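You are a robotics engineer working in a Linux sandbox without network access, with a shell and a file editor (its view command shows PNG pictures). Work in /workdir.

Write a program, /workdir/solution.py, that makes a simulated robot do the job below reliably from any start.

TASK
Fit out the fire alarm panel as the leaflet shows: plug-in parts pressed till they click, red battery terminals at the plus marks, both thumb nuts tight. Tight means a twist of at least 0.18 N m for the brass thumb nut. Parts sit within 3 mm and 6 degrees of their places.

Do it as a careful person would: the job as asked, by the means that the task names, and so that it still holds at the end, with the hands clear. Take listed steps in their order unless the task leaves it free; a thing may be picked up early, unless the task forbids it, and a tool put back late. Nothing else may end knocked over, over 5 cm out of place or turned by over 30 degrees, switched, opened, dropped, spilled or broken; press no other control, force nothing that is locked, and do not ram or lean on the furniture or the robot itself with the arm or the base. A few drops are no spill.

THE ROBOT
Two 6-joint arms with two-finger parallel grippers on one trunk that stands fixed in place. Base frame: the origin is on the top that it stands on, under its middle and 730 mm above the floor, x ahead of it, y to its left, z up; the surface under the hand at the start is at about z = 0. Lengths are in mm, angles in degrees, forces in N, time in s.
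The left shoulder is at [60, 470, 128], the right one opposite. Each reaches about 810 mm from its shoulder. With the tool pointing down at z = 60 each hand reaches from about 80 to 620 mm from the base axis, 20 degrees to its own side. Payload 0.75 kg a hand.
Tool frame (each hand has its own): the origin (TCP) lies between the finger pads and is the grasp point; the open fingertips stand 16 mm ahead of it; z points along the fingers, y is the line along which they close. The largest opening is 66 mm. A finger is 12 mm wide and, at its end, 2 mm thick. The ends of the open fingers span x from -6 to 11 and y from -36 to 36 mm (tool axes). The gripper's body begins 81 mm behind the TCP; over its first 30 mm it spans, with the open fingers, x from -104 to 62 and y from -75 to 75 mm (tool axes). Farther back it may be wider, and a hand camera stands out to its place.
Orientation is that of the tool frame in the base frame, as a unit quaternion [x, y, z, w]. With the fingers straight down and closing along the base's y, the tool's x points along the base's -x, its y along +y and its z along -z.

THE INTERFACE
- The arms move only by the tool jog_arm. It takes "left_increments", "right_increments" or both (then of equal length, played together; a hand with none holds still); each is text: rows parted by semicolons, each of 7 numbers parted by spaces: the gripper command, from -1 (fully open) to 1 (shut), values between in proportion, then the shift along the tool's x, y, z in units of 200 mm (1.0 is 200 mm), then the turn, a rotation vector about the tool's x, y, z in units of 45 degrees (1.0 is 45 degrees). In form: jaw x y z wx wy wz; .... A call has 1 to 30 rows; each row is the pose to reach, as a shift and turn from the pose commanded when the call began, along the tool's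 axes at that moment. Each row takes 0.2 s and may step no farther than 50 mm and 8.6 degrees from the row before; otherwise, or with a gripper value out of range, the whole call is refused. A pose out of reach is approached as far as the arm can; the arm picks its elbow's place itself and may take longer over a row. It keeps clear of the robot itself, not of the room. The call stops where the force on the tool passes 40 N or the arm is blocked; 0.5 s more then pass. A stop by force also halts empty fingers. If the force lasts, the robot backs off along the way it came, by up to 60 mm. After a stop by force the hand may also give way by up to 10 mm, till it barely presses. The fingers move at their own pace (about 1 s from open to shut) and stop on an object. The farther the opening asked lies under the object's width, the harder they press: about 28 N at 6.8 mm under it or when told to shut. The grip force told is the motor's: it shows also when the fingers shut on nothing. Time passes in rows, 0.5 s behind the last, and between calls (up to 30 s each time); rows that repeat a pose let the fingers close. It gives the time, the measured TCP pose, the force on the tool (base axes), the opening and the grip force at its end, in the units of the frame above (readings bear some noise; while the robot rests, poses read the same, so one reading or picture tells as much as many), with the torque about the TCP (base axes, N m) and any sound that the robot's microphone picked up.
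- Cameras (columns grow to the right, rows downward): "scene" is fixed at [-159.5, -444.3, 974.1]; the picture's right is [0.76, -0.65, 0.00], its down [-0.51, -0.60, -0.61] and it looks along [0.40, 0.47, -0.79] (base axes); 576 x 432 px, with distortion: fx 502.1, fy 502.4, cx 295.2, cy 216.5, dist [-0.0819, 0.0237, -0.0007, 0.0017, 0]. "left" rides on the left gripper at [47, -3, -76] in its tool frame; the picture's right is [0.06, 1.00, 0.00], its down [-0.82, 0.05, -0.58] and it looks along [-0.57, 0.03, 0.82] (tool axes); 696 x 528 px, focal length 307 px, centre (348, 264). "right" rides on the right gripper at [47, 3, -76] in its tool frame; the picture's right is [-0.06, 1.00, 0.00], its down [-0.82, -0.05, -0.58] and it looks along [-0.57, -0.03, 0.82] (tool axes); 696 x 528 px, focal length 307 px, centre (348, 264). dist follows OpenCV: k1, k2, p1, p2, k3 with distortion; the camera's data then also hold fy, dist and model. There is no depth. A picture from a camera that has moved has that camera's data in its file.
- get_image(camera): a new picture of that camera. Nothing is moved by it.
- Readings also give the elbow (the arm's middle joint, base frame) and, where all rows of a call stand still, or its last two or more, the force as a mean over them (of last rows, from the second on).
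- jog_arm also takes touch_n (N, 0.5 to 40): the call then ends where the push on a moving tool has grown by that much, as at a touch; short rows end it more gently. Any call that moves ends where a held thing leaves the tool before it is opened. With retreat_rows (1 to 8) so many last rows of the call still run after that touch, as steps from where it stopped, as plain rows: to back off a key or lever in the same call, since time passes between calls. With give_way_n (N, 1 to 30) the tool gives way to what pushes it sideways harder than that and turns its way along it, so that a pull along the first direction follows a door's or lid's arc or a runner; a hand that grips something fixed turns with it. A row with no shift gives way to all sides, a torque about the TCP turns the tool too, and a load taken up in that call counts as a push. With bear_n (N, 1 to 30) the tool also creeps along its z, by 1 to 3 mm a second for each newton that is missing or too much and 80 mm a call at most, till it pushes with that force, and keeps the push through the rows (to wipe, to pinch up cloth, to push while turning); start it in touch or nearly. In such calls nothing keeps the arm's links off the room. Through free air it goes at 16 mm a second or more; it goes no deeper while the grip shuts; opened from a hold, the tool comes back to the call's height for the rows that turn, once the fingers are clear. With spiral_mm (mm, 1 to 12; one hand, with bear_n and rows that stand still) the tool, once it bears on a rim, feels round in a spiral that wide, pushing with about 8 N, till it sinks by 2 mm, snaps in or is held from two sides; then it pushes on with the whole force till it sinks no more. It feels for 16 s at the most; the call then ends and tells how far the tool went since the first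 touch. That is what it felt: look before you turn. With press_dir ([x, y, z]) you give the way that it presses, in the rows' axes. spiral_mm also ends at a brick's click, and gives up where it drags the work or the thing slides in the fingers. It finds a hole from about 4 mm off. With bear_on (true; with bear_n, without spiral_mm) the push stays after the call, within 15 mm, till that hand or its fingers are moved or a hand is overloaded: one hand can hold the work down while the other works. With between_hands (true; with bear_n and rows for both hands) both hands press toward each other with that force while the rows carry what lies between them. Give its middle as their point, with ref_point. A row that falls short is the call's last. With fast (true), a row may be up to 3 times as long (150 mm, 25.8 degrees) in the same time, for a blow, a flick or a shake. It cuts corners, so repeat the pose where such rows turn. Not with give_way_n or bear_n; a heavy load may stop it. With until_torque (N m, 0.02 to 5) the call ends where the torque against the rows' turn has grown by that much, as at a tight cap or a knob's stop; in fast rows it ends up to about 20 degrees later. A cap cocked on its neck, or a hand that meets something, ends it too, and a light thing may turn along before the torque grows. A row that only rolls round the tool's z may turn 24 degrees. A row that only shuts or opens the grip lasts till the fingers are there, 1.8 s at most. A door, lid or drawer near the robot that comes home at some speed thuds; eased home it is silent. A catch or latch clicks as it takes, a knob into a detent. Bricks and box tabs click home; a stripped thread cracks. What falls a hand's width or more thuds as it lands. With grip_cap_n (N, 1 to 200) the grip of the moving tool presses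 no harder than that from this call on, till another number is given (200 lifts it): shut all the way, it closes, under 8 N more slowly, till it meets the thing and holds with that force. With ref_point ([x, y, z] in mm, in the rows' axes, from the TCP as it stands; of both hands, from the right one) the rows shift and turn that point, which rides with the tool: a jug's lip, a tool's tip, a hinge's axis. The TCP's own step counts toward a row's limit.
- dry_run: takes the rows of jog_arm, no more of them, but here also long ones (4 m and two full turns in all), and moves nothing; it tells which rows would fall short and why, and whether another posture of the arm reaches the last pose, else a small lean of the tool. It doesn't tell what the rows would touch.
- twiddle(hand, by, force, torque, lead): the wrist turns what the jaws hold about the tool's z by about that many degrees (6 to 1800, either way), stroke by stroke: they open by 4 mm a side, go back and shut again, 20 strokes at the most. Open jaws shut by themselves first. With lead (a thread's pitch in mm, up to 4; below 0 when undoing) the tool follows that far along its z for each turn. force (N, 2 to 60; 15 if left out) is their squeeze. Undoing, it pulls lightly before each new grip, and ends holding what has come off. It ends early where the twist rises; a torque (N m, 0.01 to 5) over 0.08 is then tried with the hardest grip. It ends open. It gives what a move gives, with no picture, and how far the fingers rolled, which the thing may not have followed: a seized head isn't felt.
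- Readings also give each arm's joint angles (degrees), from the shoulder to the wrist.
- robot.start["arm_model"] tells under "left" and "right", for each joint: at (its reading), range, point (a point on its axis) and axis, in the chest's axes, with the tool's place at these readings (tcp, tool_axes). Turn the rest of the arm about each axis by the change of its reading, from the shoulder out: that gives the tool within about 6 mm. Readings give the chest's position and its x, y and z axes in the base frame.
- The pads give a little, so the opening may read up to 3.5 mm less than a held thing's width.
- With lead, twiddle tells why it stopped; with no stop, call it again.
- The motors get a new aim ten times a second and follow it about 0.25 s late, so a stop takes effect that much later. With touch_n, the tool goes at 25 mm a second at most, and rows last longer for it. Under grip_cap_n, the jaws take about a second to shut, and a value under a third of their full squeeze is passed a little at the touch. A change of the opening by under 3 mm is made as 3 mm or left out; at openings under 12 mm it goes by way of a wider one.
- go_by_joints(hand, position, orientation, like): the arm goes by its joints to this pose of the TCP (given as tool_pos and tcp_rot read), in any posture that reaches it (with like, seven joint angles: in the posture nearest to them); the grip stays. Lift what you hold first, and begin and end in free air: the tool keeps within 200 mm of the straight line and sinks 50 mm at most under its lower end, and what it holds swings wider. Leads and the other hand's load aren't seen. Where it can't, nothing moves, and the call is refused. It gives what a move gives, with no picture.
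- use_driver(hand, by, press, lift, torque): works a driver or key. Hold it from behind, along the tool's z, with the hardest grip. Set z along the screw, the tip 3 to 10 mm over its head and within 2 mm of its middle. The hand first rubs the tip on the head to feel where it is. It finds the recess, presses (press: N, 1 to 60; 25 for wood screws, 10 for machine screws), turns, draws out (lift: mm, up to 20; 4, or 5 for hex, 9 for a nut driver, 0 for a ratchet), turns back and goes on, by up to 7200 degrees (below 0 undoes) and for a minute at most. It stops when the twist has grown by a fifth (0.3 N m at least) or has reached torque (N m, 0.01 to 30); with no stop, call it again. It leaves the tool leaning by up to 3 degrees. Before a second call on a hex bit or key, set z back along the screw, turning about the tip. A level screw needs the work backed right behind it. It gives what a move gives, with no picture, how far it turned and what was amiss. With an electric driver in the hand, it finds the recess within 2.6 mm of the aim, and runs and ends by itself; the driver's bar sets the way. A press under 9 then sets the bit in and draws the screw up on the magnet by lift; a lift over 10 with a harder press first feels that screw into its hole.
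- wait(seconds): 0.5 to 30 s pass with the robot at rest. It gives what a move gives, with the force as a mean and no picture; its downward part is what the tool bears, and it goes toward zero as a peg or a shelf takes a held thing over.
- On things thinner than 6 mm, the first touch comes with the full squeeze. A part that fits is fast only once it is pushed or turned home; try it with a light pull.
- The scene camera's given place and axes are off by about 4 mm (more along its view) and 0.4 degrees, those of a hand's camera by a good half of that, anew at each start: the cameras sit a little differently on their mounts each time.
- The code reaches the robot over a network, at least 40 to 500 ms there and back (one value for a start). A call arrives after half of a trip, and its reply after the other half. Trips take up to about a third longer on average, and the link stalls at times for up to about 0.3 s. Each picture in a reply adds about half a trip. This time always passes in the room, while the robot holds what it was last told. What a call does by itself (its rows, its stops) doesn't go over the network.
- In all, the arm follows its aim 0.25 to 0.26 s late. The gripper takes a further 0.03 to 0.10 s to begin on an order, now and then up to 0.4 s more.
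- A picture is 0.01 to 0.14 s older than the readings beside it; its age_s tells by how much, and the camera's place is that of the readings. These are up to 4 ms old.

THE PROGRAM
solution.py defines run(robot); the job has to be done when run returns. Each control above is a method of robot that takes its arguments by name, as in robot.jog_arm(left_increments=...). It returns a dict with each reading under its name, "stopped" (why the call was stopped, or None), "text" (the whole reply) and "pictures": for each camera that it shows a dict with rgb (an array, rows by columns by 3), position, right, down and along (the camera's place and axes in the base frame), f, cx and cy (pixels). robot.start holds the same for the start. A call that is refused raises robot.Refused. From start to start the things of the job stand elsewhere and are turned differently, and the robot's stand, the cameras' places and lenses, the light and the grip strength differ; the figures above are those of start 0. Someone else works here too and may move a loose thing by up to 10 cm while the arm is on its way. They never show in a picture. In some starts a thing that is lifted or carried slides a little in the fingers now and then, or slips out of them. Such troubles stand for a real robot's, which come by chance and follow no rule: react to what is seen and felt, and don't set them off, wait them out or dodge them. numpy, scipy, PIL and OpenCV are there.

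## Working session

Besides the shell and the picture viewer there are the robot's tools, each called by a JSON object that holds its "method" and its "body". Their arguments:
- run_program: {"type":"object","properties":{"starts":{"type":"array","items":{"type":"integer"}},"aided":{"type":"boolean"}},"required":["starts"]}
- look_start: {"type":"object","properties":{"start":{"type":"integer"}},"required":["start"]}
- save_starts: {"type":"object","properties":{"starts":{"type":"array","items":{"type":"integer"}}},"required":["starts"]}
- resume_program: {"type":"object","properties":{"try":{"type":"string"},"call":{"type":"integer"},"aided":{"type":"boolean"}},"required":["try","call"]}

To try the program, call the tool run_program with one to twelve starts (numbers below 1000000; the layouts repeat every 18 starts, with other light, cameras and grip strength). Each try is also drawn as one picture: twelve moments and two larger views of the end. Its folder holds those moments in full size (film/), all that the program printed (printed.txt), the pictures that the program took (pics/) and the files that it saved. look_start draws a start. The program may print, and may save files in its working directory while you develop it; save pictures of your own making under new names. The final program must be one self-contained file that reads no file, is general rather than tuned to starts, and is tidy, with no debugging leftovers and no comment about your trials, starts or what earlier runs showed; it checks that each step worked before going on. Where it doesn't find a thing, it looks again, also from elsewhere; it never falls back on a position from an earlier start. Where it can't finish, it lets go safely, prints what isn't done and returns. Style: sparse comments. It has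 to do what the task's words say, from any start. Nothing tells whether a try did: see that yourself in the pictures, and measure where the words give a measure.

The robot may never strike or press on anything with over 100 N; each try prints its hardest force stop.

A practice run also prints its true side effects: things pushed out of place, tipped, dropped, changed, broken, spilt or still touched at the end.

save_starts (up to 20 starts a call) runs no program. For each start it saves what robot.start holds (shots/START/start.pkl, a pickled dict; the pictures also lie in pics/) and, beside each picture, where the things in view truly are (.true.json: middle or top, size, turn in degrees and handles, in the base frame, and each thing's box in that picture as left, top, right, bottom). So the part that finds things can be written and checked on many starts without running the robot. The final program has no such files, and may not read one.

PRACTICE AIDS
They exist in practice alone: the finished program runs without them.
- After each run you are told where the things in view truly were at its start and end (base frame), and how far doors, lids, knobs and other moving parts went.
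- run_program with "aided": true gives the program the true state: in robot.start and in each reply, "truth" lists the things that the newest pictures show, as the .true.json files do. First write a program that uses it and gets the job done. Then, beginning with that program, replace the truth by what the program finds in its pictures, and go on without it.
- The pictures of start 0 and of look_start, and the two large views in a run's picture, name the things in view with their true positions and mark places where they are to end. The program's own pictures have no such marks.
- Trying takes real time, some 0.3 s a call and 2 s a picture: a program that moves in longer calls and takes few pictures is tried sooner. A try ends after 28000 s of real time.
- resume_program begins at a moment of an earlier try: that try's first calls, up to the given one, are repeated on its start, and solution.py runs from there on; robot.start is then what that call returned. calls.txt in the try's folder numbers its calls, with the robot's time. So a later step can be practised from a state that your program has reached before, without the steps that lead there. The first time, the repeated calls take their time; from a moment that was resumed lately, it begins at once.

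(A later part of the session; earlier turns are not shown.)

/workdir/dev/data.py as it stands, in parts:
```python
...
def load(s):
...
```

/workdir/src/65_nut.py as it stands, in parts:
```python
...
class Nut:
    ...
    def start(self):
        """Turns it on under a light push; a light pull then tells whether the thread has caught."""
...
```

```bash
cd /workdir; cat src/25_detect.py; cat src/50_plan.py
```

```text
# ---------------------------------------------------------------- recognising loose parts

def likeness(rgb, colour, light, sheen=0.0, tolerance=4.0):
    """How well pixels fit a surface of this colour under some light in that range, from 0 to 1."""
    colour = np.array(colour, np.float32)
    level, hue = rgb.mean(-1), colour - colour.mean()
    tinge = rgb - level[..., None]
    lit = np.clip(tinge @ hue / (hue @ hue) if size(hue) > 20 else level / colour.mean(), *light)
    rest = level - lit * colour.mean()
    rest -= np.clip(rest, -5 - sheen / 4, sheen)
    off = ((tinge - lit[..., None] * hue) ** 2).sum(-1) / (tolerance + 0.13 * lit * size(hue)) ** 2
    return np.exp(-0.5 * (off + (rest / 6) ** 2))


def surface(rgb, kind, solid, facing_up, shade=1.0):
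    if kind is COVER:
        blue = (rgb[..., 2] - rgb[..., 0]) / (rgb.mean(-1) + 1)
        tinted = np.clip((blue - 0.015) / 0.04, 0, 1) * likeness(rgb, solid.colour, (0.5, 1.3), 0, 12)
        return np.maximum(tinted, 0.8 * (rgb.min(-1) > 185))
    if max(solid.colour) < 80 and solid is not kind.solids[0]:
        return likeness(rgb, solid.colour, (0.25, 1.9 if facing_up else 1.3), 5, 6)
    dim, bright = kind.light if facing_up else (0.27 * kind.light[0], 0.7 * kind.light[1] - 0.25 * (kind is RELAY))
    if kind is NUT and facing_up:
        glare = (rgb[..., 1] > 195) & (rgb[..., 0] - rgb[..., 2] > 55)
        return np.maximum(likeness(rgb, solid.colour, (shade * dim, bright), kind.sheen, kind.tolerance), glare)
    sheen = kind.sheen if solid is kind.solids[0] else 60
    return likeness(rgb, solid.colour, (shade * dim, bright), sheen if facing_up else 0.6 * sheen, kind.tolerance)


def bare(rgb, kind):
    return 1 - surface(rgb, kind, kind.solids[0], True) if kind is COVER else likeness(rgb, TABLE, (0.6, 1.1), 0, 5)


class Patch:
    """A piece of a picture round a place, with the evidence for each of a kind's surfaces."""

    def __init__(self, view, kind, place, slack, solids, shade=1.0):
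        self.view, self.kind, self.model = view, kind, Model(kind.solids)
        radius = size(kind.extent) / 2
        cube = CUBE * 0.8
        inner, outer = view.box(place + cube * (radius + 2)), view.box(place + cube * (radius + 2 + slack))
        self.step = max(np.sqrt(np.prod(inner[1] - inner[0])) / (46 if radius < 40 else 80), 1)
        self.rim = int(np.clip((inner[0] - outer[0]).max() / self.step, 1, 40))
        count = np.minimum(((inner[1] - inner[0]) / self.step).astype(int), 160) + 2 * self.rim
        self.pixels = inner[0] + (np.stack(np.meshgrid(*map(np.arange, count)), -1) - self.rim) * self.step
        self.scenery = view.scenery(solids, *outer)
        self.shown = view.sample(self.pixels, np.pad(view.free[1:-1, 1:-1], 1).astype(np.float32))[..., 0] > 0.5
        ground = self.shown.copy()
        if self.scenery:
            depth = self.scenery.cast(view, np.eye(4), self.pixels.reshape(-1, 2))[2].reshape(ground.shape)
            ground &= depth > 1e8
            self.shown &= depth > carry(inv(view.camera), place)[2] - 3
        rgb = view.sample(self.pixels, view.soft)
        greys = rgb[ground & (np.ptp(rgb, axis=2) < 0.09 * rgb.mean(2)) & (rgb.mean(2) > 68)]
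        rgb = rgb * (TABLE / np.median(greys, 0) if len(greys) > 0.15 * ground.size else np.ones(3))
        self.likes = np.array([surface(rgb, kind, solid, up, shade) for solid in kind.solids for up in (False, True)])
        other = np.maximum(bare(rgb, kind), 0.35)
        gains = self.likes - other
        self.gains = (np.concatenate([gains, -np.maximum(gains[:2].max(0), 0)[None] * ground]) * self.shown)

    def window(self, maps):
        return maps[..., self.rim:-self.rim, self.rim:-self.rim]

    def labels(self, T):
        """Which surface each pixel of the window would show; the last label is a band round the part."""
        pixels = self.pixels[self.rim:-self.rim, self.rim:-self.rim]
        solid, face, _ = self.model.cast(self.view, T, pixels.reshape(-1, 2))
        labels = np.where(solid < 0, -1, 2 * solid + (self.model.normals @ T[2, :3] > 0.7)[face])
        labels = labels.reshape(pixels.shape[:2])
        band = cv2.dilate((labels >= 0).astype(np.uint8), np.ones((7, 7), np.uint8)) > 0
        return np.where(band & (labels < 0), len(self.gains) - 1, labels)

    def slide(self, T, level):
        """The best score within the slack, and the pose that has it: as high as before, or as far from the camera."""
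        labels = self.labels(T)
        scores = sum(cv2.matchTemplate(gain.astype(np.float32), (labels == i).astype(np.float32), cv2.TM_CCORR)
                     for i, gain in enumerate(self.gains))
        row, column = np.unravel_index(scores.argmax(), scores.shape)
        centre = carry(T, self.kind.centre)
        pixel = self.view.project(centre) + (np.array([column, row]) - self.rim) * self.step
        place = self.view.at_height(pixel, centre[2]) if level else \
            self.view.eye + unit(self.view.rays(pixel)) * size(centre - self.view.eye)
        return scores.max(), shift(*(place - centre)) @ T

    def judge(self, T):
        """The score, the share of the part that looks right, the share of it in view, and the spill round it."""
        labels, shown = self.labels(T), self.window(self.shown)
        body, band = (labels >= 0) & (labels < len(self.likes)), labels == len(self.likes)
        gains = np.take_along_axis(self.window(self.gains), np.maximum(labels, 0)[None], 0)[0] * (labels >= 0)
        likes = np.take_along_axis(self.window(self.likes), np.clip(labels, 0, len(self.likes) - 1)[None], 0)[0]
        core = (cv2.erode(body.astype(np.uint8), np.ones((3, 3), np.uint8)) > 0) & shown
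        if core.sum() < 12:
            return 0, 0, 0, 1
        return gains.sum(), likes[core].mean(), shown[body].mean(), -gains[band].mean()


def rests_of(kind):
    if kind is BAR:
        return [(UPRIGHT, 180), ((0, 1, 0), 180)]
    if kind is BATTERY:
        return [(up, 360) for up in (UPRIGHT, (0, 1, 0), (1, 0, 0), (-1, 0, 0))] + [((0, 0, -1), 180)]
    if kind is COVER:
        return [(UPRIGHT, 180)]
    if kind.round:
        return [(UPRIGHT, 1), ((0, 1, 0), 360), ((0, 0, -1), 1)]
    return [(UPRIGHT, 180), ((0, 1, 0), 360), ((1, 0, 0), 360), ((0, 0, -1), 180)]


def locate(view, kind, guesses, slack, solids, spread=(4, 4, 1.0, 0.4, 0.4, 6), level=True):
    """The part near one of the guessed poses, or None."""
    place = np.mean([carry(T, kind.centre) for T in guesses], 0)
    patch = Patch(view, kind, place, slack, solids)
    centred, found = Model([solid.moved(shift(*-kind.centre)) for solid in kind.solids]), []
    ranked, tried = sorted((patch.slide(T, level) for T in guesses), key=lambda item: -item[0]), collections.Counter()
    for score, T in ranked:
        up = Thing(kind, T).up
        if score <= 0 or tried[up] > 2 or score < (0.8 if tried[up] else 0.6) * ranked[0][0]:
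            continue
        tried[up] += 1
        reaches = np.maximum(np.array([3, 2, 1.2, 1, 1]) * patch.step, 2).round()
        fit = Fit(centred, view, T @ shift(*kind.centre), spread, reaches, max(patch.step * 1.5, 2.5), patch.scenery)
        T = fit.pose @ shift(*-kind.centre)
        score, right, shown, spill = patch.judge(T)
        found.append((score * fit.share, T, fit.share, right, shown, spill))
    DBG['last'] = (0, 0, 0, 0, patch, guesses[0], [])  # DBG
    if not found:
        return None
    _, T, share, right, shown, spill = max(found, key=lambda item: item[0])
    DBG['last'] = (share, right, shown, spill, patch, T, [f[0] for f in found])  # DBG
    if share < 0.55 or right < 0.5 or shown < 0.55 or spill > (0.3 if kind is BATTERY else 0.17):
        return None
    return Thing(kind, T, share * right * shown * (1 - spill), size(view.eye - place))


def blobs(view, kind, ground):
    """Places where the kind's colour shows in about the right amount."""
    ground = ground[::2, ::2]
    rgb, mask = view.even[::2, ::2][ground], np.zeros(ground.shape, np.uint8)
    mask[ground] = np.maximum(*(surface(rgb, kind, kind.solids[0], up) for up in (False, True))) - bare(rgb, kind) > 0.4
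    mask = cv2.morphologyEx(mask, cv2.MORPH_OPEN, np.ones((2, 2), np.uint8))
    _, _, stats, middles = cv2.connectedComponentsWithStats(mask)
    a, b, c = sorted(kind.extent)
    for area, middle in zip(stats[1:, 4], middles[1:] * 2):
        place = view.at_height(middle, a * 0.7)
        ray = carry(inv(view.camera), place)
        area *= (2 * ray[2] / view.f) ** 2 * ray[2] / size(ray)
        if 0.25 * a * c < area < 1.3 * (a * b + b * c + a * c) and size(ray) < 420:
            yield place


def search(view, kind, place, solids):
    step = 7.5 if kind.extent[0] > 60 else 15
    guesses = [shift(*place[:2]) @ turn('z', yaw) @ kind.resting(up)
               for up, span in rests_of(kind) for yaw in np.arange(0, span, step)]
    DBG['searches'] = DBG.get('searches', 0) + 1  # DBG
    return locate(view, kind, guesses, 8 + 0.2 * kind.extent[0], solids)


# ---------------------------------------------------------------- choosing grips and ways

WIDEST = 54
DIP = 18  # how far the soft arm may swing below its way at speed
Plan = collections.namedtuple('Plan', 'cost arm grip width opening goal final')


def hand_outline(gap):
    """Points on the hand, in its own frame, and the room that each one needs."""
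    sections, points = np.array(FINGER[::-1], float).T, []
    for z in (16, 12, 7, 1, -6, -14, -23, -33, -43, -52, -66):
        x0, x1, y0, y1 = (np.interp(z, sections[0], column) for column in sections[1:])
        points += [(x, side * (gap / 2 + y), z) for x in np.linspace(x0, x1, 4) for y in (y0, y1) for side in (-1, 1)]
    points += itertools.product((-38, -4, 30), np.linspace(-75, 75, 7), (-81, -100))
    camera = (54, -70), (42, -76), (62, -82), (55, -110), (-60, -84), (-83, -88), (-106, -92), (-118, -115), (-70, -130)
    points += [(x, y, z) for x, z in camera for y in (-25, 0, 25)]
    points += [(x, y, z) for x, y in circle(0, 0, 80, 8) for z in (-135, -175, -215)]
    points = np.array(points, float)
    return points, 1.5 + 0.06 * (TIP[2] - points[:, 2])


class Sweep:
    """The room round an arm with its fingers at some gap, and perhaps with a load."""

    def __init__(self, arm, space, gap, load=None, extra=0.0, care=1.0):
        self.arm, self.space = arm, space
        self.points, self.needs = hand_outline(gap)
        if load is not None:
            counts = np.ceil(load[1] / 6).astype(int) + 1
            grid = carry(load[0], lattice(*map(np.linspace, -load[1], load[1], counts)))
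            self.points, self.needs = np.r_[self.points, grid], np.r_[self.needs, np.full(len(grid), 3.0)]
        self.needs = care * self.needs + extra

    def room(self, q, dip=0):
        """The least ratio of room to need; under 1 is too tight."""
        T = shift(z=-dip) @ self.arm.tool(q)
        points = carry(T, self.points)
        forearm = np.linspace(carry(T, (0, 0, -HAND)), (self.arm.base @ self.arm.elbow(q))[:3, 3], 7)[:-2]
        return min((np.minimum(self.space.clearance(points), points[:, 2]) / self.needs).min(),
                   self.space.clearance(forearm).min() / 45)

    def cost(self, T):
        """How awkward it is to work at this tool pose, to back off from it and to lift; None where it can't be done."""
        arm = self.arm
        margin, room = arm.margin(T), 9.0
        if margin < 0 or min(arm.margin(arm.reachable(P)) for P in (T @ shift(z=-BACK_OFF), shift(z=LIFT) @ T)) < 0:
            return None
        for share in (0, 0.3, 0.6, 1):
            room = min(room, self.room(arm.aim(arm.reachable(T @ shift(z=-share * BACK_OFF)))))
            if room < 1:
                return None
        return max(0, 1 - margin / 14) + max(0, 1 - (room - 1) / 0.8)

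    def raised(self, T, height):
        T = self.arm.reachable(shift(z=max(height - T[2, 3], 0)) @ T)
        return np.clip(self.arm.aim(T), JOINT_LOW, JOINT_HIGH)

    def crossings(self, start, goal):
        """Stations between two poses: direct ways from the lowest up, then ever wider detours."""
        heights, dice = (0, 70, 90, 110, 135, 160, 200, 250, 310), np.random.default_rng(0)
        for height in heights:
            yield [self.raised(start, height), self.raised(goal, height)]
        for spread in np.linspace(40, 130, 250):
            a, b = (self.raised(T, dice.choice(heights[:7])) for T in (start, goal))
            shares = np.sort(dice.uniform(-0.3, 1.3, dice.integers(1, 3)).clip(0, 1))
            stations = [shift(*dice.normal(0, spread, 2)) @ self.arm.tool(a + (b - a) * share) for share in shares]
            yield [a, *(self.raised(T, dice.choice(heights[1:7])) for T in stations), b]

    def tightest(self, stations, ends, enough):
        """The least room along a way, against what can be asked so near its ends; gives up below `enough`."""
        least, legs = 1.0, zip(stations, stations[1:], [0] + [DIP] * (len(stations) - 3) + [0])
        for q, dip in ((q, dip) for a, b, dip in legs for q in self.arm.between(a, b, 18)):
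            asked = min(1, *(room + size(self.arm.tool(q)[:2, 3] - place) / 100 for place, room in ends))
            least = min(least, (max(self.room(q, dip), 0) + 0.05) / (asked + 0.05))
            if least <= enough:
                break
        return least

    def way(self, goal):
        """Joint vectors that lead up, across and down to the goal, no higher than need be."""
        arm, start, end = self.arm, self.arm.tool(), self.raised(goal, 0)
        ends = [(arm.tool(q)[:2, 3], 0.85 * max(self.room(q), 0)) for q in (arm.q, end)]
        best, across = 0.5, None
        for count, stations in enumerate(self.crossings(start, goal)):
            room = self.tightest([arm.q, *stations, end], ends, best)
            if room > best:
                best, across = room, stations
                DBG['way'] = (count, round(room, 2))  # DBG
            if best >= (1 if count < 60 else 0.85):
                break
        if not across:
            raise Trouble('there is no clear way for the %s arm' % arm.side)
        log('   way', *DBG['way'])  # DBG
        path = [q for a, b in zip(across, across[1:]) for q in arm.between(a, b, 29)]
        return arm.between(arm.q, across[0], 18) + path + across[-1:] + arm.between(across[-1], end, 14)


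def next_up(kind, up):
    """The side to turn upward next, by a quarter turn about an axis that the fingers can span."""
    if up[2] == 0 and abs(np.cross(up, UPRIGHT) @ kind.extent) <= WIDEST:
        return UPRIGHT
    return (0, 1, 0) if up[2] and kind.extent[0] <= WIDEST else (1, 0, 0)


def grip_at(tip, across, direction, on_axis=False):
    axes = np.array([np.cross(across, direction), across, direction]).T
    return pose(axes, tip - axes @ (TIP * [not on_axis, 1, 1]))


def turning_grips(kind, up, new_up):
    """Grips that slant so far that the hand clears the table before and after a quarter turn."""
    up, new_up = np.array(up), np.array(new_up)
    across = np.cross(up, new_up)
    for tilt, cost in ((38, 0), (35, 0.3), (41, 0.3), (32, 0.8)):
        direction = -up * np.cos(np.radians(tilt)) - new_up * np.sin(np.radians(tilt))
        tip = kind.centre + [0, 0, kind.foot / 2] + 5 * direction
        for axis, least in ((up, 2.6 + 5.1 * np.sin(np.radians(tilt))), (new_up, 7.0)):
            tip = tip + axis * max(0, least - (tip - kind.centre) @ axis - abs(kind.extent @ axis) / 2)
        yield cost, grip_at(tip, across, direction), abs(kind.extent @ across)


def level_grips(kind, up, cramped=False):
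    """Grips from above; where the room is cramped, also shallow ones and such off the middle."""
    up = np.array(up)
    height, shares = abs(kind.extent @ up), (1, 0.65, 0.45)[:2 + cramped]
    for across in np.r_[np.eye(3), -np.eye(3)]:
        width, along = abs(kind.extent @ across), np.cross(across, up)
        if across @ up or width > WIDEST or kind.round and across[0] and up[2]:
            continue
        length = abs(kind.extent @ along)
        slides = (0, 12, -12, 20, -20, 27, -27) if length > 90 else (0, length / 5, -length / 5)[:1 + 2 * cramped]
        for lean, slide, share in itertools.product((0, 10, -10, 20, -20, 30, -30), slides, shares):
            direction = -up * np.cos(np.radians(lean)) + along * np.sin(np.radians(lean))
            deepest = height - 2.6 - 5.1 * abs(direction @ along) - 1.3 * kind.foot * up[2]
            depth = min(max(0.6 * height, 12), 20, deepest) * share
            tip = kind.centre + up * (height / 2 - depth) + along * slide + (direction @ along) * along * depth / 2
            if up[2] == 0 and across[2] == 0:
                tip[2] += kind.foot / 2
            cost = (lean / 15) ** 2 + abs(slide) / 15 + 2 * (1 - share) + 0.4 * (width > length) + (across[2] != 0)
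            if depth > (5 if share == 1 or cramped and not (kind.round and up[1]) else 7.5):
                yield cost, grip_at(tip, across, direction, kind is NUT), width


class Planner:
    """Finds the next move of a part: into its place, or to a spot on the table from where that gets easier."""

    def __init__(self, world, thing, seat, avoid=(), care=1.0):
        self.world, self.thing, self.kind, self.avoid, self.care = world, thing, thing.kind, avoid, care
        self.spaces = {arm: world.space(arm, thing) for arm in world.arms}
        self.sweeps, self.reserved = {}, []
        self.endings = self.ways_in(self.kind.alike(seat))

    def cost(self, arm, gap, T):
        if (arm, gap) not in self.sweeps:
            self.sweeps[arm, gap] = Sweep(arm, self.spaces[arm], gap, care=self.care)
        return self.sweeps[arm, gap].cost(T)

    def ways_in(self, seats):
        plans = []
        for cost, grip, width in sorted(level_grips(self.kind, UPRIGHT), key=lambda option: option[0]):
            if plans and cost > min(plans)[0] + 1.5 or self.kind is NUT and grip[2, 2] > -0.999:
                continue
            for arm, seat in itertools.product(self.world.arms, seats):
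                more = self.cost(arm, width + 5, seat @ grip)
                if more is not None:
                    facing = 0.002 * abs(arm.sign * arm.aim(seat @ grip)[5] + 140 * (self.kind is NUT))
                    plans.append(Plan(cost + more + facing + 1e-6 * len(plans), arm, grip, width, None, seat, True))
        return [plan for plan in sorted(plans) if plan.cost < min(plans).cost + 2][:16]

    def picks(self, T, plans):
        """Those plans that can start with the part at this pose, with the cost of that added."""
        spins = range(0, 360, 30) if self.kind.round and abs(T[2, 2]) > 0.9 else (0,)
        for plan, spin in itertools.product(plans, spins):
            grip = turn('z', spin) @ plan.grip
            for slack, penalty in ((14, 0), (8, 0.6)):
                opening = min(plan.width + slack, 66)
                more = self.cost(plan.arm, opening, T @ grip)
                if more is not None:
                    more += penalty + 0.001 * abs(plan.arm.aim(T @ grip)[5])
                    gaps = [(P - T @ grip)[:3] for arm, P in self.avoid if arm is plan.arm]
                    more += 3 * sum(size(gap) < 6 and size(gap[:, :3]) < 0.3 for gap in gaps)
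                    goal = None if plan.goal is None else plan.goal @ turn('z', -spin)
                    yield plan._replace(cost=plan.cost + more, grip=grip, opening=opening, goal=goal)
                    break

    def starts(self, grips):
        return [Plan(cost + 0.5 * (arm is not self.endings[0].arm), arm, grip, width, None, None, False)
                for cost, grip, width in grips for arm in self.world.arms]

    def onward(self, T):
        """The cost of the next pick if the part stood like this, or None."""
        up = Thing(self.kind, T).up
        plans = self.endings[:6]
        if up != UPRIGHT:
            plans = self.starts([next(turning_grips(self.kind, up, next_up(self.kind, up)))])
        plan = next(self.picks(T, plans), None)
        return plan and plan.cost - (self.endings[0].cost if up == UPRIGHT else 0)

    def spots(self):
        """Free places on the table, the handiest first."""
        (x0, y0), (_, y1) = WORK_AREA
        grid = lattice(np.arange(x0 + 120, 140, 25.0), np.arange(y0 + 70, y1 - 90, 25.0), [5.0])
        grid = np.r_[[[*self.thing.centre[:2], 5]], grid]
        free = Space([*self.world.fixed, *self.reserved, block(-100, 100, -186, 186, 10),
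                      *(thing.box() for thing in self.world.things if thing is not self.thing)]).distances(grid).min(0)
        free -= max(size(self.kind.extent[:2]), size(self.kind.extent[::2]) * (self.thing.up != UPRIGHT)) / 2
        costs = (np.linalg.norm(grid - self.thing.centre, axis=1) / 250 + np.maximum(0, 45 - free) / 25
                 + np.linalg.norm(grid - self.endings[0].goal[:3, 3], axis=1) / 500)
        return [(costs[i], grid[i]) for i in np.argsort(costs) if free[i] > 14]

    def move(self, grips, new_up):
        picks = sorted(self.picks(self.thing.pose, self.starts(grips)), key=lambda plan: plan.cost)
        picks = [plan for arm in self.world.arms for plan in [plan for plan in picks if plan.arm is arm][:3]]
        best = Plan(np.inf, *[None] * 6)
        for cost, spot in self.spots() if picks else ():
            if cost + min(plan.cost for plan in picks) > best.cost - 0.5:
                break
            for yaw in range(0, 360, 20):
                goal = shift(*spot[:2]) @ turn('z', yaw) @ self.kind.resting(new_up)
                onward = self.onward(goal) if any(plan.arm.margin(goal @ plan.grip) > 0 for plan in picks) else None
                for plan in picks if onward is not None else ():
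                    swing = size(plan.arm.aim(goal @ plan.grip) - plan.arm.aim(self.thing.pose @ plan.grip))
                    total = cost + plan.cost + onward + swing / 500
                    more = self.cost(plan.arm, plan.opening, goal @ plan.grip) if total < best.cost else None
                    if more is not None and total + more < best.cost:
                        best = plan._replace(cost=total + more, goal=goal)
        return best if best.arm else None

    def clear_away(self, place):
        """A move that takes the part well away from that place."""
        self.reserved = [post(place, 80, 10)]
        return self.move(list(level_grips(self.kind, self.thing.up)), self.thing.up) if self.endings else None

    def plan(self):
        kind, up = self.kind, self.thing.up
        if not self.endings:
            return None
        if self.thing.askew:
            return self.move(list(level_grips(kind, up, True)), up)
        if up == UPRIGHT:
            plan = min(self.picks(self.thing.pose, self.endings), key=lambda plan: plan.cost, default=None)
            good = plan and plan.cost < self.endings[0].cost + 2.8
        else:
            plan = self.move(list(turning_grips(kind, up, next_up(kind, up))), next_up(kind, up))
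            good = plan and plan.cost < 5.5
        return plan if good else self.move(list(level_grips(kind, up)), up) or plan
```

```bash
cd /workdir; cat src/10_things.py; ls runs/022_start1876/film | tail -5; cat dev/replay.py
```

```text
# ---------------------------------------------------------------- the panel and the hand
# The work frame is the panel's: origin on the table under its middle, x toward the plus marks, z up.

TABLE = np.array([130.0, 130.0, 130.0])
BLACK, CLEAR, BRASS, BOARD, PAPER = (30, 30, 30), (108, 115, 122), (140, 110, 33), (45, 90, 55), (175, 170, 160)
FLOOR_TOP, BOARD_TOP, BLOCK_TOP, RIM_TOP, STUD_TOP = 4.1, 9.8, 15.3, 21.8, 74.0
SOCKET_DEPTH, FOOT, FUSE_TOP, BATTERY_TOP, BAR_THICKNESS = 5.5, 6.25, 36.3, 52.0, 9.7
ZONES = {'blue': (12, (50, 82, 149)), 'green': (52, (52, 121, 66)),
         'yellow': (92, (187, 147, 42)), 'red': (132, (159, 50, 47))}
FUSES = {'brown': (74, (106, 68, 49)), 'orange': (102, (187, 92, 40)), 'purple': (130, (92, 58, 134))}
RELAYS, BAYS, STUDS = (28, -13), (-80, -125), (-50, -155)


def panel_solids():
    solids = [prism(rectangle(0, 0, 194, 324), 0, FLOOR_TOP, (150, 145, 130)),
              prism(rectangle(0, 60, 179.6, 187.8), FLOOR_TOP, BOARD_TOP, BOARD),
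              prism(rectangle(-58, 102, 32.8, 78.6), BOARD_TOP, BLOCK_TOP, (52, 48, 50))]
    solids += frame(0, 0, 193.8, 323.8, 3.1, 0, RIM_TOP, (175, 170, 155))
    solids += ring(12, -20, 14.5, 21.7, BOARD_TOP, BLOCK_TOP, (180, 180, 175))
    for y, colour in ZONES.values():
        solids += frame(55, y, 43.7, 15.7, 2.4, BOARD_TOP, BLOCK_TOP, colour)
        solids += frame(-2, y, 12.7, 18.7, 2.3, BOARD_TOP, BLOCK_TOP, BLACK)
    for y, colour in FUSES.values():
        solids += frame(-58, y, 20.6, 10.6, 2.4, BLOCK_TOP, BLOCK_TOP + SOCKET_DEPTH, colour)
    for y in RELAYS:
        solids += frame(-58, y, 25.7, 18.7, 2.3, BOARD_TOP, BLOCK_TOP, BLACK)
    for y in BAYS:
        solids += frame(0, y, 98.6, 25.7, 2.8, FLOOR_TOP, BLOCK_TOP, BLACK)
        solids += [prism(rectangle(x, y, 17.7, 17.7), FLOOR_TOP, FLOOR_TOP + 0.1, colour)
                   for x, colour in ((68, (150, 40, 35)), (-68, (40, 40, 40)))]
    return solids


class Kind:
    """A sort of loose part. Its own frame: origin in the middle of its underside, x along it, z up."""

    def __init__(self, name, extent, solids, count=1, light=(0.55, 1.25), sheen=75, tolerance=5, foot=0.0):
        self.name, self.extent, self.count, self.light, self.sheen = name, np.array(extent, float), count, light, sheen
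        self.solids, self.foot, self.round = solids, foot, extent[0] == extent[1]
        self.centre, self.tolerance = np.array([0, 0, extent[2] / 2]), tolerance

    def alike(self, T):
        """The poses that look the same as this one."""
        return [T @ turn('z', a) for a in range(0, 360, 30 if self.round else 360 if self is BATTERY else 180)]

    def resting(self, up):
        """Its pose on the table at the origin when its own direction `up` points upward."""
        R = {(0, 0, 1): np.eye(4), (0, 0, -1): turn('x', 180), (0, 1, 0): turn('x', 90), (0, -1, 0): turn('x', -90),
             (1, 0, 0): turn('y', -90), (-1, 0, 0): turn('y', 90)}[up]
        return shift(z=abs(self.extent @ up) / 2) @ R @ shift(*-self.centre)


def plug_in(name, a, b, h, colour, count=1, dots=(), **look):
    """Edges are rounded off, so a part looks a little smaller than it is."""
    if a == b:
        body, foot = circle(0, 0, a - 0.4, 20), circle(0, 0, 13.8, 20)
    else:
        body, foot = rectangle(0, 0, a - 0.3, b - 0.5), rectangle(0, 0, a - 3.4, b - 3.1)
    solids = [prism(body, FOOT, h - 0.3, colour), prism(foot, 0.1, FOOT, (40, 40, 40))]
    solids += [prism(circle(x, 0, 6.4, 12), h - 0.3, h - 0.1, shade) for x, shade in dots]
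    return Kind(name, (a, b, h), solids, count, foot=FOOT, **look)


PLUG = plug_in('terminal plug', 21, 15, 21, (72, 143, 87), 4, [(x, (135, 135, 138)) for x in (-5, 5)])
FUSE = {name: plug_in(name + ' fuse', 23, 12, 21, colour) for name, (_, colour) in FUSES.items()}
BUZZER = plug_in('buzzer', 22, 22, 26, (42, 42, 42), 1, [(0, (170, 138, 58))], light=(0.4, 1.7), sheen=5)
RELAY = plug_in('relay', 28, 21, 36, (177, 175, 169), 2, light=(0.8, 1.45), sheen=5, tolerance=9)
MODULE = {name: plug_in(name + ' zone module', 46, 18, 40, colour) for name, (_, colour) in ZONES.items()}
COVER = Kind('fuse cover', (84, 38, 31), [prism(rectangle(0, 0, 83.5, 37.5), 0, 30.5, CLEAR)])
BATTERY = Kind('battery', (97, 24, BATTERY_TOP),
               [prism(rectangle(0, 0, 96.4, 23.6), 0, BATTERY_TOP, (82, 82, 86))]
               + [prism(rectangle(x, 0, 16.3, 18), BATTERY_TOP, BATTERY_TOP + 0.2, colour)
                  for x, colour in ((37, (160, 52, 49)), (-37, (45, 45, 45)))], 2, (0.7, 1.35), 5)
BAR = Kind('clamp bar', (123, 18, BAR_THICKNESS),
           [prism(rectangle(0, 0, 122.4, 17.8), 0, 9.5, (156, 54, 51))]
           + [prism(circle(x, 0, 7.2, 12), -0.05, 9.55, (75, 30, 28)) for x in (-52.5, 52.5)])
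NUT = Kind('thumb nut', (26, 26, 18),
           [prism(circle(0, 0, 26.2, 20), 4.5, 17.7, BRASS), prism(circle(0, 0, 14, 16), 0.05, 4.5, BRASS),
            prism(circle(0, 0, 6.6, 12), 0, 17.75, (40, 30, 15))],
           2, (0.5, 2.2), tolerance=8)
KINDS = [PLUG, *FUSE.values(), *MODULE.values(), NUT, BAR, RELAY, BATTERY, BUZZER, COVER]

UPRIGHT = (0, 0, 1)

# The job in the leaflet's order: a kind and its place.
SEATS = ([(PLUG, shift(-2, y, BOARD_TOP) @ turn('z', 90)) for y, _ in ZONES.values()]
         + [(FUSE[name], shift(-58, y, BLOCK_TOP)) for name, (y, _) in FUSES.items()]
         + [(BUZZER, shift(12, -20, BOARD_TOP))]
         + [(RELAY, shift(-58, y, BOARD_TOP)) for y in RELAYS[::-1]]
         + [(MODULE[name], shift(55, y, BOARD_TOP)) for name, (y, _) in ZONES.items()]
         + [(COVER, shift(-58, 102, BOARD_TOP) @ turn('z', 90))]
         + [(BATTERY, shift(0, y, FLOOR_TOP)) for y in BAYS]
         + [(BAR, shift(0, np.mean(STUDS), FLOOR_TOP + BATTERY_TOP) @ turn('z', 90))]
         + [(NUT, shift(0, y, FLOOR_TOP + BATTERY_TOP + BAR_THICKNESS)) for y in STUDS])


class Thing:
    def __init__(self, kind, T, quality=1.0, distance=1e3):
        self.kind, self.pose, self.quality, self.distance = kind, T, quality, distance
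        self.fitted, self.askew, self.misses = False, False, 0

    @property
    def centre(self):
        return carry(self.pose, self.kind.centre)

    @property
    def up(self):
        axis = int(np.abs(self.pose[2, :3]).argmax())
        return tuple(int(np.sign(self.pose[2, axis])) * (i == axis) for i in range(3))

    def lay(self, T):
        """Takes the pose on the table that is nearest to this one."""
        self.pose, self.askew = T, False
        rest = self.kind.resting(self.up)
        self.pose = shift(*self.centre[:2]) @ turn('z', heading((T @ inv(rest))[:3, 0])) @ rest
        return self

    def solids(self):
        return [solid.moved(self.pose) for solid in self.kind.solids]

    def box(self):
        half = self.kind.extent / 2
        return self.pose @ shift(*self.kind.centre), half, half[0] * self.kind.round


# A finger's cross-sections along the tool's z: z, x from, x to, inner face, outer face.
FINGER = [(16, -2.8, 7.4, 0.2, 1.9), (-14, -13.7, 12.6, 3.3, 16.9), (-33, -27, 24, 5, 24), (-52, -26, 24, 7, 25)]
TIP = np.array([2.3, 0.0, 16.0])


def finger_solids(gap, pieces=3):
    solids = []
    for side in (-1, 1):
        rings = [np.array([[x, side * (gap / 2 + y), z] for x, y in ((x0, y0), (x1, y0), (x1, y1), (x0, y1))], float)
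                 for z, x0, x1, y0, y1 in FINGER]
        solids += [Solid(rings[i], rings[i + 1], BLACK) for i in range(pieces)]
    return solids


07_438s.png
08_609s.png
09_766s.png
10_1006s.png
11_1099s.png
# rebuilds bench + world from a run's log up to a time
import sys,re; sys.path.insert(0,'/workdir/dev')
from show import *
def nums(t): return np.array(re.findall(r'-?\d+\.?\d*(?:e-?\d+)?',t),float)
def rebuild(run,upto):
    r=glob.glob(f'/workdir/runs/{run}*')[0]; s=int(r.split('start')[1]); txt=open(r+'/log.txt').read(); D=load_run(run)
    rb=type('R',(),{})(); rb.start=pickle.load(open(f'/workdir/shots/{s%18}/start.pkl','rb')); j=S.Job(rb)
    j.calibration.values=nums(re.search(r'calibration \[(.*?)\]',txt,re.S).group(1)); j.calibration.publish()
    x,y,a=nums(re.search(r'leaflet \[(.*?)\]',txt).group(1)); j.world=w=World(j.arms,shift(x,y)@turn('z',a))
    for a in j.arms: a.q=a.aim(a.rest_pose()); a.anchor()
    snaps=[n for n in D.get('snaps',[]) if n['time']<=upto]
    if snaps:
        n=snaps[-1]
        for k,T,f in n['things']: t=Thing(KINDS[k],T); t.fitted=f; w.things.append(t)
        for a,q in zip(j.arms,n['q']): a.q=q; a.anchor()
    return j,w,D
```

```bash
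cd /workdir; for r in 017 018 020 021 022; do echo "== $r"; grep -h "LOST" runs/${r}_*/log.txt | sed 's/^[0-9]*\/[0-9]* LOST //; s/ \[.*//' | sort | uniq -c | sort -rn | tr '\n' ';'; echo; done; grep -H "LOST fuse cover\|LOST buzzer\|LOST thumb\|LOST clamp" runs/0{17,18,20,21,22}_*/log.txt | cut -c1-130; python3 - <<'E'
import pickle
s=pickle.load(open('shots/0/start.pkl','rb'))
print(s['arm_model']['right']['range'])
E
cat src/28_askew.py
```

```text
== 017
      2 yellow zone module;      1 green zone module;      1 buzzer;      1 brown fuse;      1 battery;
== 018
      1 yellow zone module;      1 battery;
== 020
     11 terminal plug;      4 relay;      3 purple fuse;      3 green zone module;      3 brown fuse;      3 battery;      2 red zone module;      2 orange fuse;      2 clamp bar;      2 buzzer;      2 blue zone module;      1 yellow zone module;      1 thumb nut;
== 021
      2 orange fuse;      1 thumb nut;      1 terminal plug;      1 buzzer;      1 blue zone module;
== 022
      2 terminal plug;      2 relay;      2 blue zone module;      1 buzzer;      1 battery;
runs/017_start1820/log.txt:850/366 LOST buzzer [-260.73  225.52  105.12] [-1.6  0.8 -0.8]
runs/020_start1842/log.txt:865/383 LOST buzzer [-112.01  -12.05   94.86] [-1.12  1.18 -1.4 ]
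runs/020_start1843/log.txt:2127/945 LOST thumb nut [ -80.07 -140.96  110.18] [-1.61 -1.69 -0.8 ]
runs/020_start1844/log.txt:2127/944 LOST clamp bar [-107.92  -91.67  103.02] [-1.28 -2.21 -0.5 ]
runs/020_start1846/log.txt:977/395 LOST buzzer [-63.82  15.47  91.1 ] [-2.12 -5.39 -1.2 ]
runs/020_start1847/log.txt:1512/714 LOST clamp bar [ -37.41 -175.58  126.55] [-2.28 -2.51 -0.8 ]
runs/021_start1863/log.txt:854/309 LOST buzzer [-176.28   18.63   45.35] [-1.    0.39  1.  ]
runs/021_start1863/log.txt:1871/717 LOST thumb nut [-137.2  -134.39  142.23] [-0.97 -2.31  0.2 ]
runs/022_start1876/log.txt:714/319 LOST buzzer [-149.78  115.94   90.47] [-0.6 -0.6  1.9]
[[-175.0, 175.0], [-104.0, 70.0], [0.0, 0.0], [2.0, 178.0], [-175.0, 175.0], [-105.0, 126.0], [-175.0, 175.0]]
# ---------------------------------------------------------------- parts that have fallen and lie askew

def face_points(solid, count):
    """Points spread over a solid, with the normal at each and the area that it stands for."""
    span, middle, k = np.ptp(solid.corners, axis=0), solid.corners.mean(0), np.arange(count) + 0.5
    z, a = 1 - 2 * k / count, k * np.pi * (3 - np.sqrt(5))
    rays = np.c_[np.sqrt(1 - z * z) * np.cos(a), np.sqrt(1 - z * z) * np.sin(a), z] * span
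    heights = solid.levels - solid.normals @ middle
    slants = rays @ solid.normals.T / heights
    face, reach = slants.argmax(1), 1 / slants.max(1)
    areas = reach ** 3 * span.prod() * 4 * np.pi / count / heights[face]
    return middle + rays * reach[:, None], solid.normals[face], areas


def edge_points(solid, spacing):
    """Points along a solid's edges, with the piece of edge that each stands for and the normals on both sides of it."""
    along, sides = solid.edges[:, 1] - solid.edges[:, 0], np.arange(len(solid.low))
    faces = np.r_[sides, sides, sides], np.r_[sides * 0 - 2, sides * 0 - 1, np.roll(sides, 1)]
    counts = np.ceil(np.linalg.norm(along, axis=1) / spacing).astype(int)
    edge, share = np.array([(i, k + 0.5) for i, count in enumerate(counts) for k in range(count)]).T
    edge = edge.astype(int)
    pieces = (along / counts[:, None])[edge]
    return solid.edges[edge, 0] + pieces * share[:, None], pieces, *(solid.normals[face[edge]] for face in faces)


class Evidence:
    """What in a picture speaks for a part of some kind, beyond the things that are known to stand there."""

    def __init__(self, view, kind, solids):
        table = prism(rectangle(0, 0, 2e3, 2e3), -1, 0, tuple(TABLE))
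        self.view, self.kind, self.scenery = view, kind, view.scenery(solids + [table])
        pixels = np.stack(np.meshgrid(np.arange(0, view.width, 3), np.arange(0, view.height, 3)), -1)
        solid, _, depth = (a.reshape(pixels.shape[:2]).repeat(3, 0).repeat(3, 1)[:view.height, :view.width]
                           for a in self.scenery.cast(view, np.eye(4), pixels.reshape(-1, 2) + 1))
        self.depth = depth * np.pad(view.free[1:-1, 1:-1], 1)
        palette, codes = np.unique([s.colour for s in self.scenery.solids], axis=0, return_inverse=True)
        known = np.full(depth.shape, 0.35)
        for code, colour in enumerate(map(tuple, palette)):
            near = cv2.dilate((codes[solid] == code).astype(np.uint8), np.ones((3, 3), np.uint8)) > 0
            light = (0.2, 0.6) if colour == BOARD else (0.3, 1.05)
            known[near] = np.maximum(known[near], colour == PAPER or likeness(view.soft[near], colour, light, 50, 4))
        self.parts, self.neck = [], kind.solids[0].low[0, 2]
        for solid in kind.solids[:1 + bool(self.neck)]:
            side, top = (surface(view.soft, kind, solid, up, 0.7) for up in (False, True))
            gains = (np.array([side, np.maximum(side, top), top]) - known).astype(np.float32)
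            faces = face_points(solid, 100 if self.parts else 250)
            self.parts.append((gains, faces, edge_points(solid, size(kind.extent) / 10)))
        soft = cv2.GaussianBlur(np.sqrt(view.image + 10), (0, 0), 1.3)
        slopes = ((cv2.Sobel(soft, -1, 1, 0) + 1j * cv2.Sobel(soft, -1, 0, 1)) ** 2).sum(2)
        self.edges = -slopes / (abs(slopes) + 1)

    def cells(self, points):
        """The place of each point in the picture, its row and column, and whether it shows there."""
        view, pixels = self.view, self.view.project(points)
        column, row = np.moveaxis(np.clip(np.round(pixels), 0, [view.width - 1, view.height - 1]).astype(int), -1, 0)
        return pixels @ [1, 1j], row, column, (points - view.eye) @ view.camera[:3, 2] < self.depth[row, column] + 3

    def near(self, points):
        """How much of the kind's colour shows round these points."""
        _, row, column, shown = self.cells(points)
        gains = np.maximum(self.parts[0][0][1], -0.15) * (self.depth > 0)
        return np.maximum(cv2.GaussianBlur(gains, (0, 0), 0.4 * np.median(self.kind.extent))[row, column], 0) * shown

    def score(self, axes, centres):
        """For many poses of the part's middle: how well colours and outline fit, in units of area."""
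        if len(axes) > 150:
            return np.concatenate([self.score(axes[i:i + 150], centres[i:i + 150]) for i in range(0, len(axes), 150)])
        eyes, total = np.einsum('nij,ni->nj', axes, self.view.eye - centres)[:, None] + self.kind.centre, 0

        def cells(points):
            return self.cells((points - self.kind.centre) @ axes.transpose(0, 2, 1) + centres[:, None])

        def seen(points, lower):
            place, row, column, shown = cells(points)
            rays = unit(eyes - points)
            if self.neck:
                reach = (self.neck + (0.1 if lower else -2) - points[:, 2:]) / (rays[..., 2:] + 1e-9)
                shown &= self.kind.solids[1 - lower].depth(points + rays * np.maximum(reach, 0)) < 0
            return place, row, column, shown, rays

        for lower, (gains, (points, normals, areas), (marks, pieces, one, other)) in enumerate(self.parts):
            _, row, column, shown, rays = seen(points, lower)
            lit = np.digitize(axes[:, 2] @ normals.T, (0.3, 0.9))
            total += (np.maximum((rays * normals).sum(2), 0) * shown * gains[lit, row, column]) @ areas
            place, row, column, shown, rays = seen(marks, lower)
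            along, lengths = cells(marks + pieces)[0] - place, np.linalg.norm(np.cross(rays, pieces), axis=2)
            shown &= (rays * one).sum(2) * (rays * other).sum(2) < 0
            fits = (self.edges[row, column] * along.conj() ** 2).real / (abs(along) ** 2 + 1e-9) - 0.3
            total += 0.15 * size(self.kind.extent) * (fits * shown * lengths).sum(1)
        return total


def climb(evidence, seed):
    """Poses of a part's middle near the seed, each improved by random steps; the best first."""
    kind, dice = evidence[0].kind, np.random.default_rng(0)
    rests = np.array([(turn('z', yaw) @ kind.resting(up))[:3, :3]
                      for up, span in rests_of(kind) for yaw in range(0, span, 10)])
    axes = np.r_[rests[dice.integers(len(rests), size=1200)], Rotation.random(600, random_state=0).as_matrix()]
    centres, scores = np.tile(seed, (len(axes), 1)), np.full(len(axes), -np.inf)
    for scale, count in zip([1, 1, 0.8, 0.7, *np.geomspace(0.7, 0.1, 10)], [1800, 200, 80, 50] + [24] * 10):
        best, tries = np.argsort(-scores)[:count], 900 // count + 1
        axes, centres, scores = axes[best], centres[best], scores[best]
        steps = dice.normal(size=(count * tries, 6)) * dice.uniform(0.2, 1, (count * tries, 1)) * scale
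        new_axes = Rotation.from_rotvec(steps[:, 3:] * 16, degrees=True).as_matrix() @ axes.repeat(tries, 0)
        new_centres = centres.repeat(tries, 0) + steps[:, :3] * 0.14 * size(kind.extent)
        new = sum(view.score(new_axes, new_centres) for view in evidence)
        best = new.reshape(count, tries).argmax(1) + np.arange(count) * tries
        better = new[best] > scores
        axes[better], centres[better], scores[better] = (a[best[better]] for a in (new_axes, new_centres, new))
    return [pose(axes[i], centres[i]) for i in np.argsort(-scores)]


def settle_on_edges(evidence, T):
    """Refines the pose of a part's middle in all pictures at once; also returns the share of its edges found."""
    kind, spread = evidence[0].kind, np.array([2, 2, 2, 5, 5, 5.0])
    model = Model([solid.moved(shift(*-kind.centre)) for solid in kind.solids])
    for reaches in ((7, 5), (4, 3), (3, 2), (2, 2)):
        fits = [Fit(model, item.view, T, spread, reaches, 3, item.scenery, any_edge) for item in evidence]
        information = sum(fit.information for fit in fits) + np.diag(spread ** -2)
        T = nudge(T, np.linalg.solve(information, sum(fit.information @ offset(fit.pose, T) for fit in fits)))
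    return T, sum(fit.share * fit.count for fit in fits) / max(sum(fit.count for fit in fits), 1)


def find_askew(views, kind, place, solids):
    """The part near that place, however it lies, or None."""
    if len(views) < 2:
        return None
    evidence, run, found = [Evidence(view, kind, solids) for view in views], np.arange(-150, 151, 4.0), []
    grid = np.stack(np.meshgrid(run + place[0], run + place[1], np.arange(8, 75, 4.0)), -1).reshape(-1, 3)
    hints = np.sort([item.near(grid) for item in evidence], 0)[-2:].prod(0)
    ways_up = np.eye(4), shift(z=evidence[0].neck) @ turn('x', 180)
    for _ in range(3):
        seed = grid[hints.argmax()]
        hints[np.linalg.norm(grid - seed, axis=1) < 0.3 * size(kind.extent)] = 0
        for T, flip in itertools.product(climb(evidence, seed)[:2], ways_up):
            T, share = settle_on_edges(evidence, T @ flip)
            score = sum(item.score(T[None, :3, :3], T[None, :3, 3])[0] for item in evidence)
            found.append((share * score / (kind.extent @ np.roll(kind.extent, 1)), share, T))
    score, share, T = max(found, key=lambda item: item[0])
    if kind.round:
        T = T @ turn('z', heading(T[2]) - 90 * (abs(T[2, 2]) < 0.7))
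    thing = Thing(kind, T @ shift(*-kind.centre), share)
    thing.askew = True
    DBG['askew'] = (score, share, 0, thing.pose, thing.pose, [None] * 3)  # DBG
    log('   askew', kind.name, '%.2f %.2f' % (score, share), thing.centre, thing.pose[2, :3])  # DBG
    return thing if score > 0.2 else None
```

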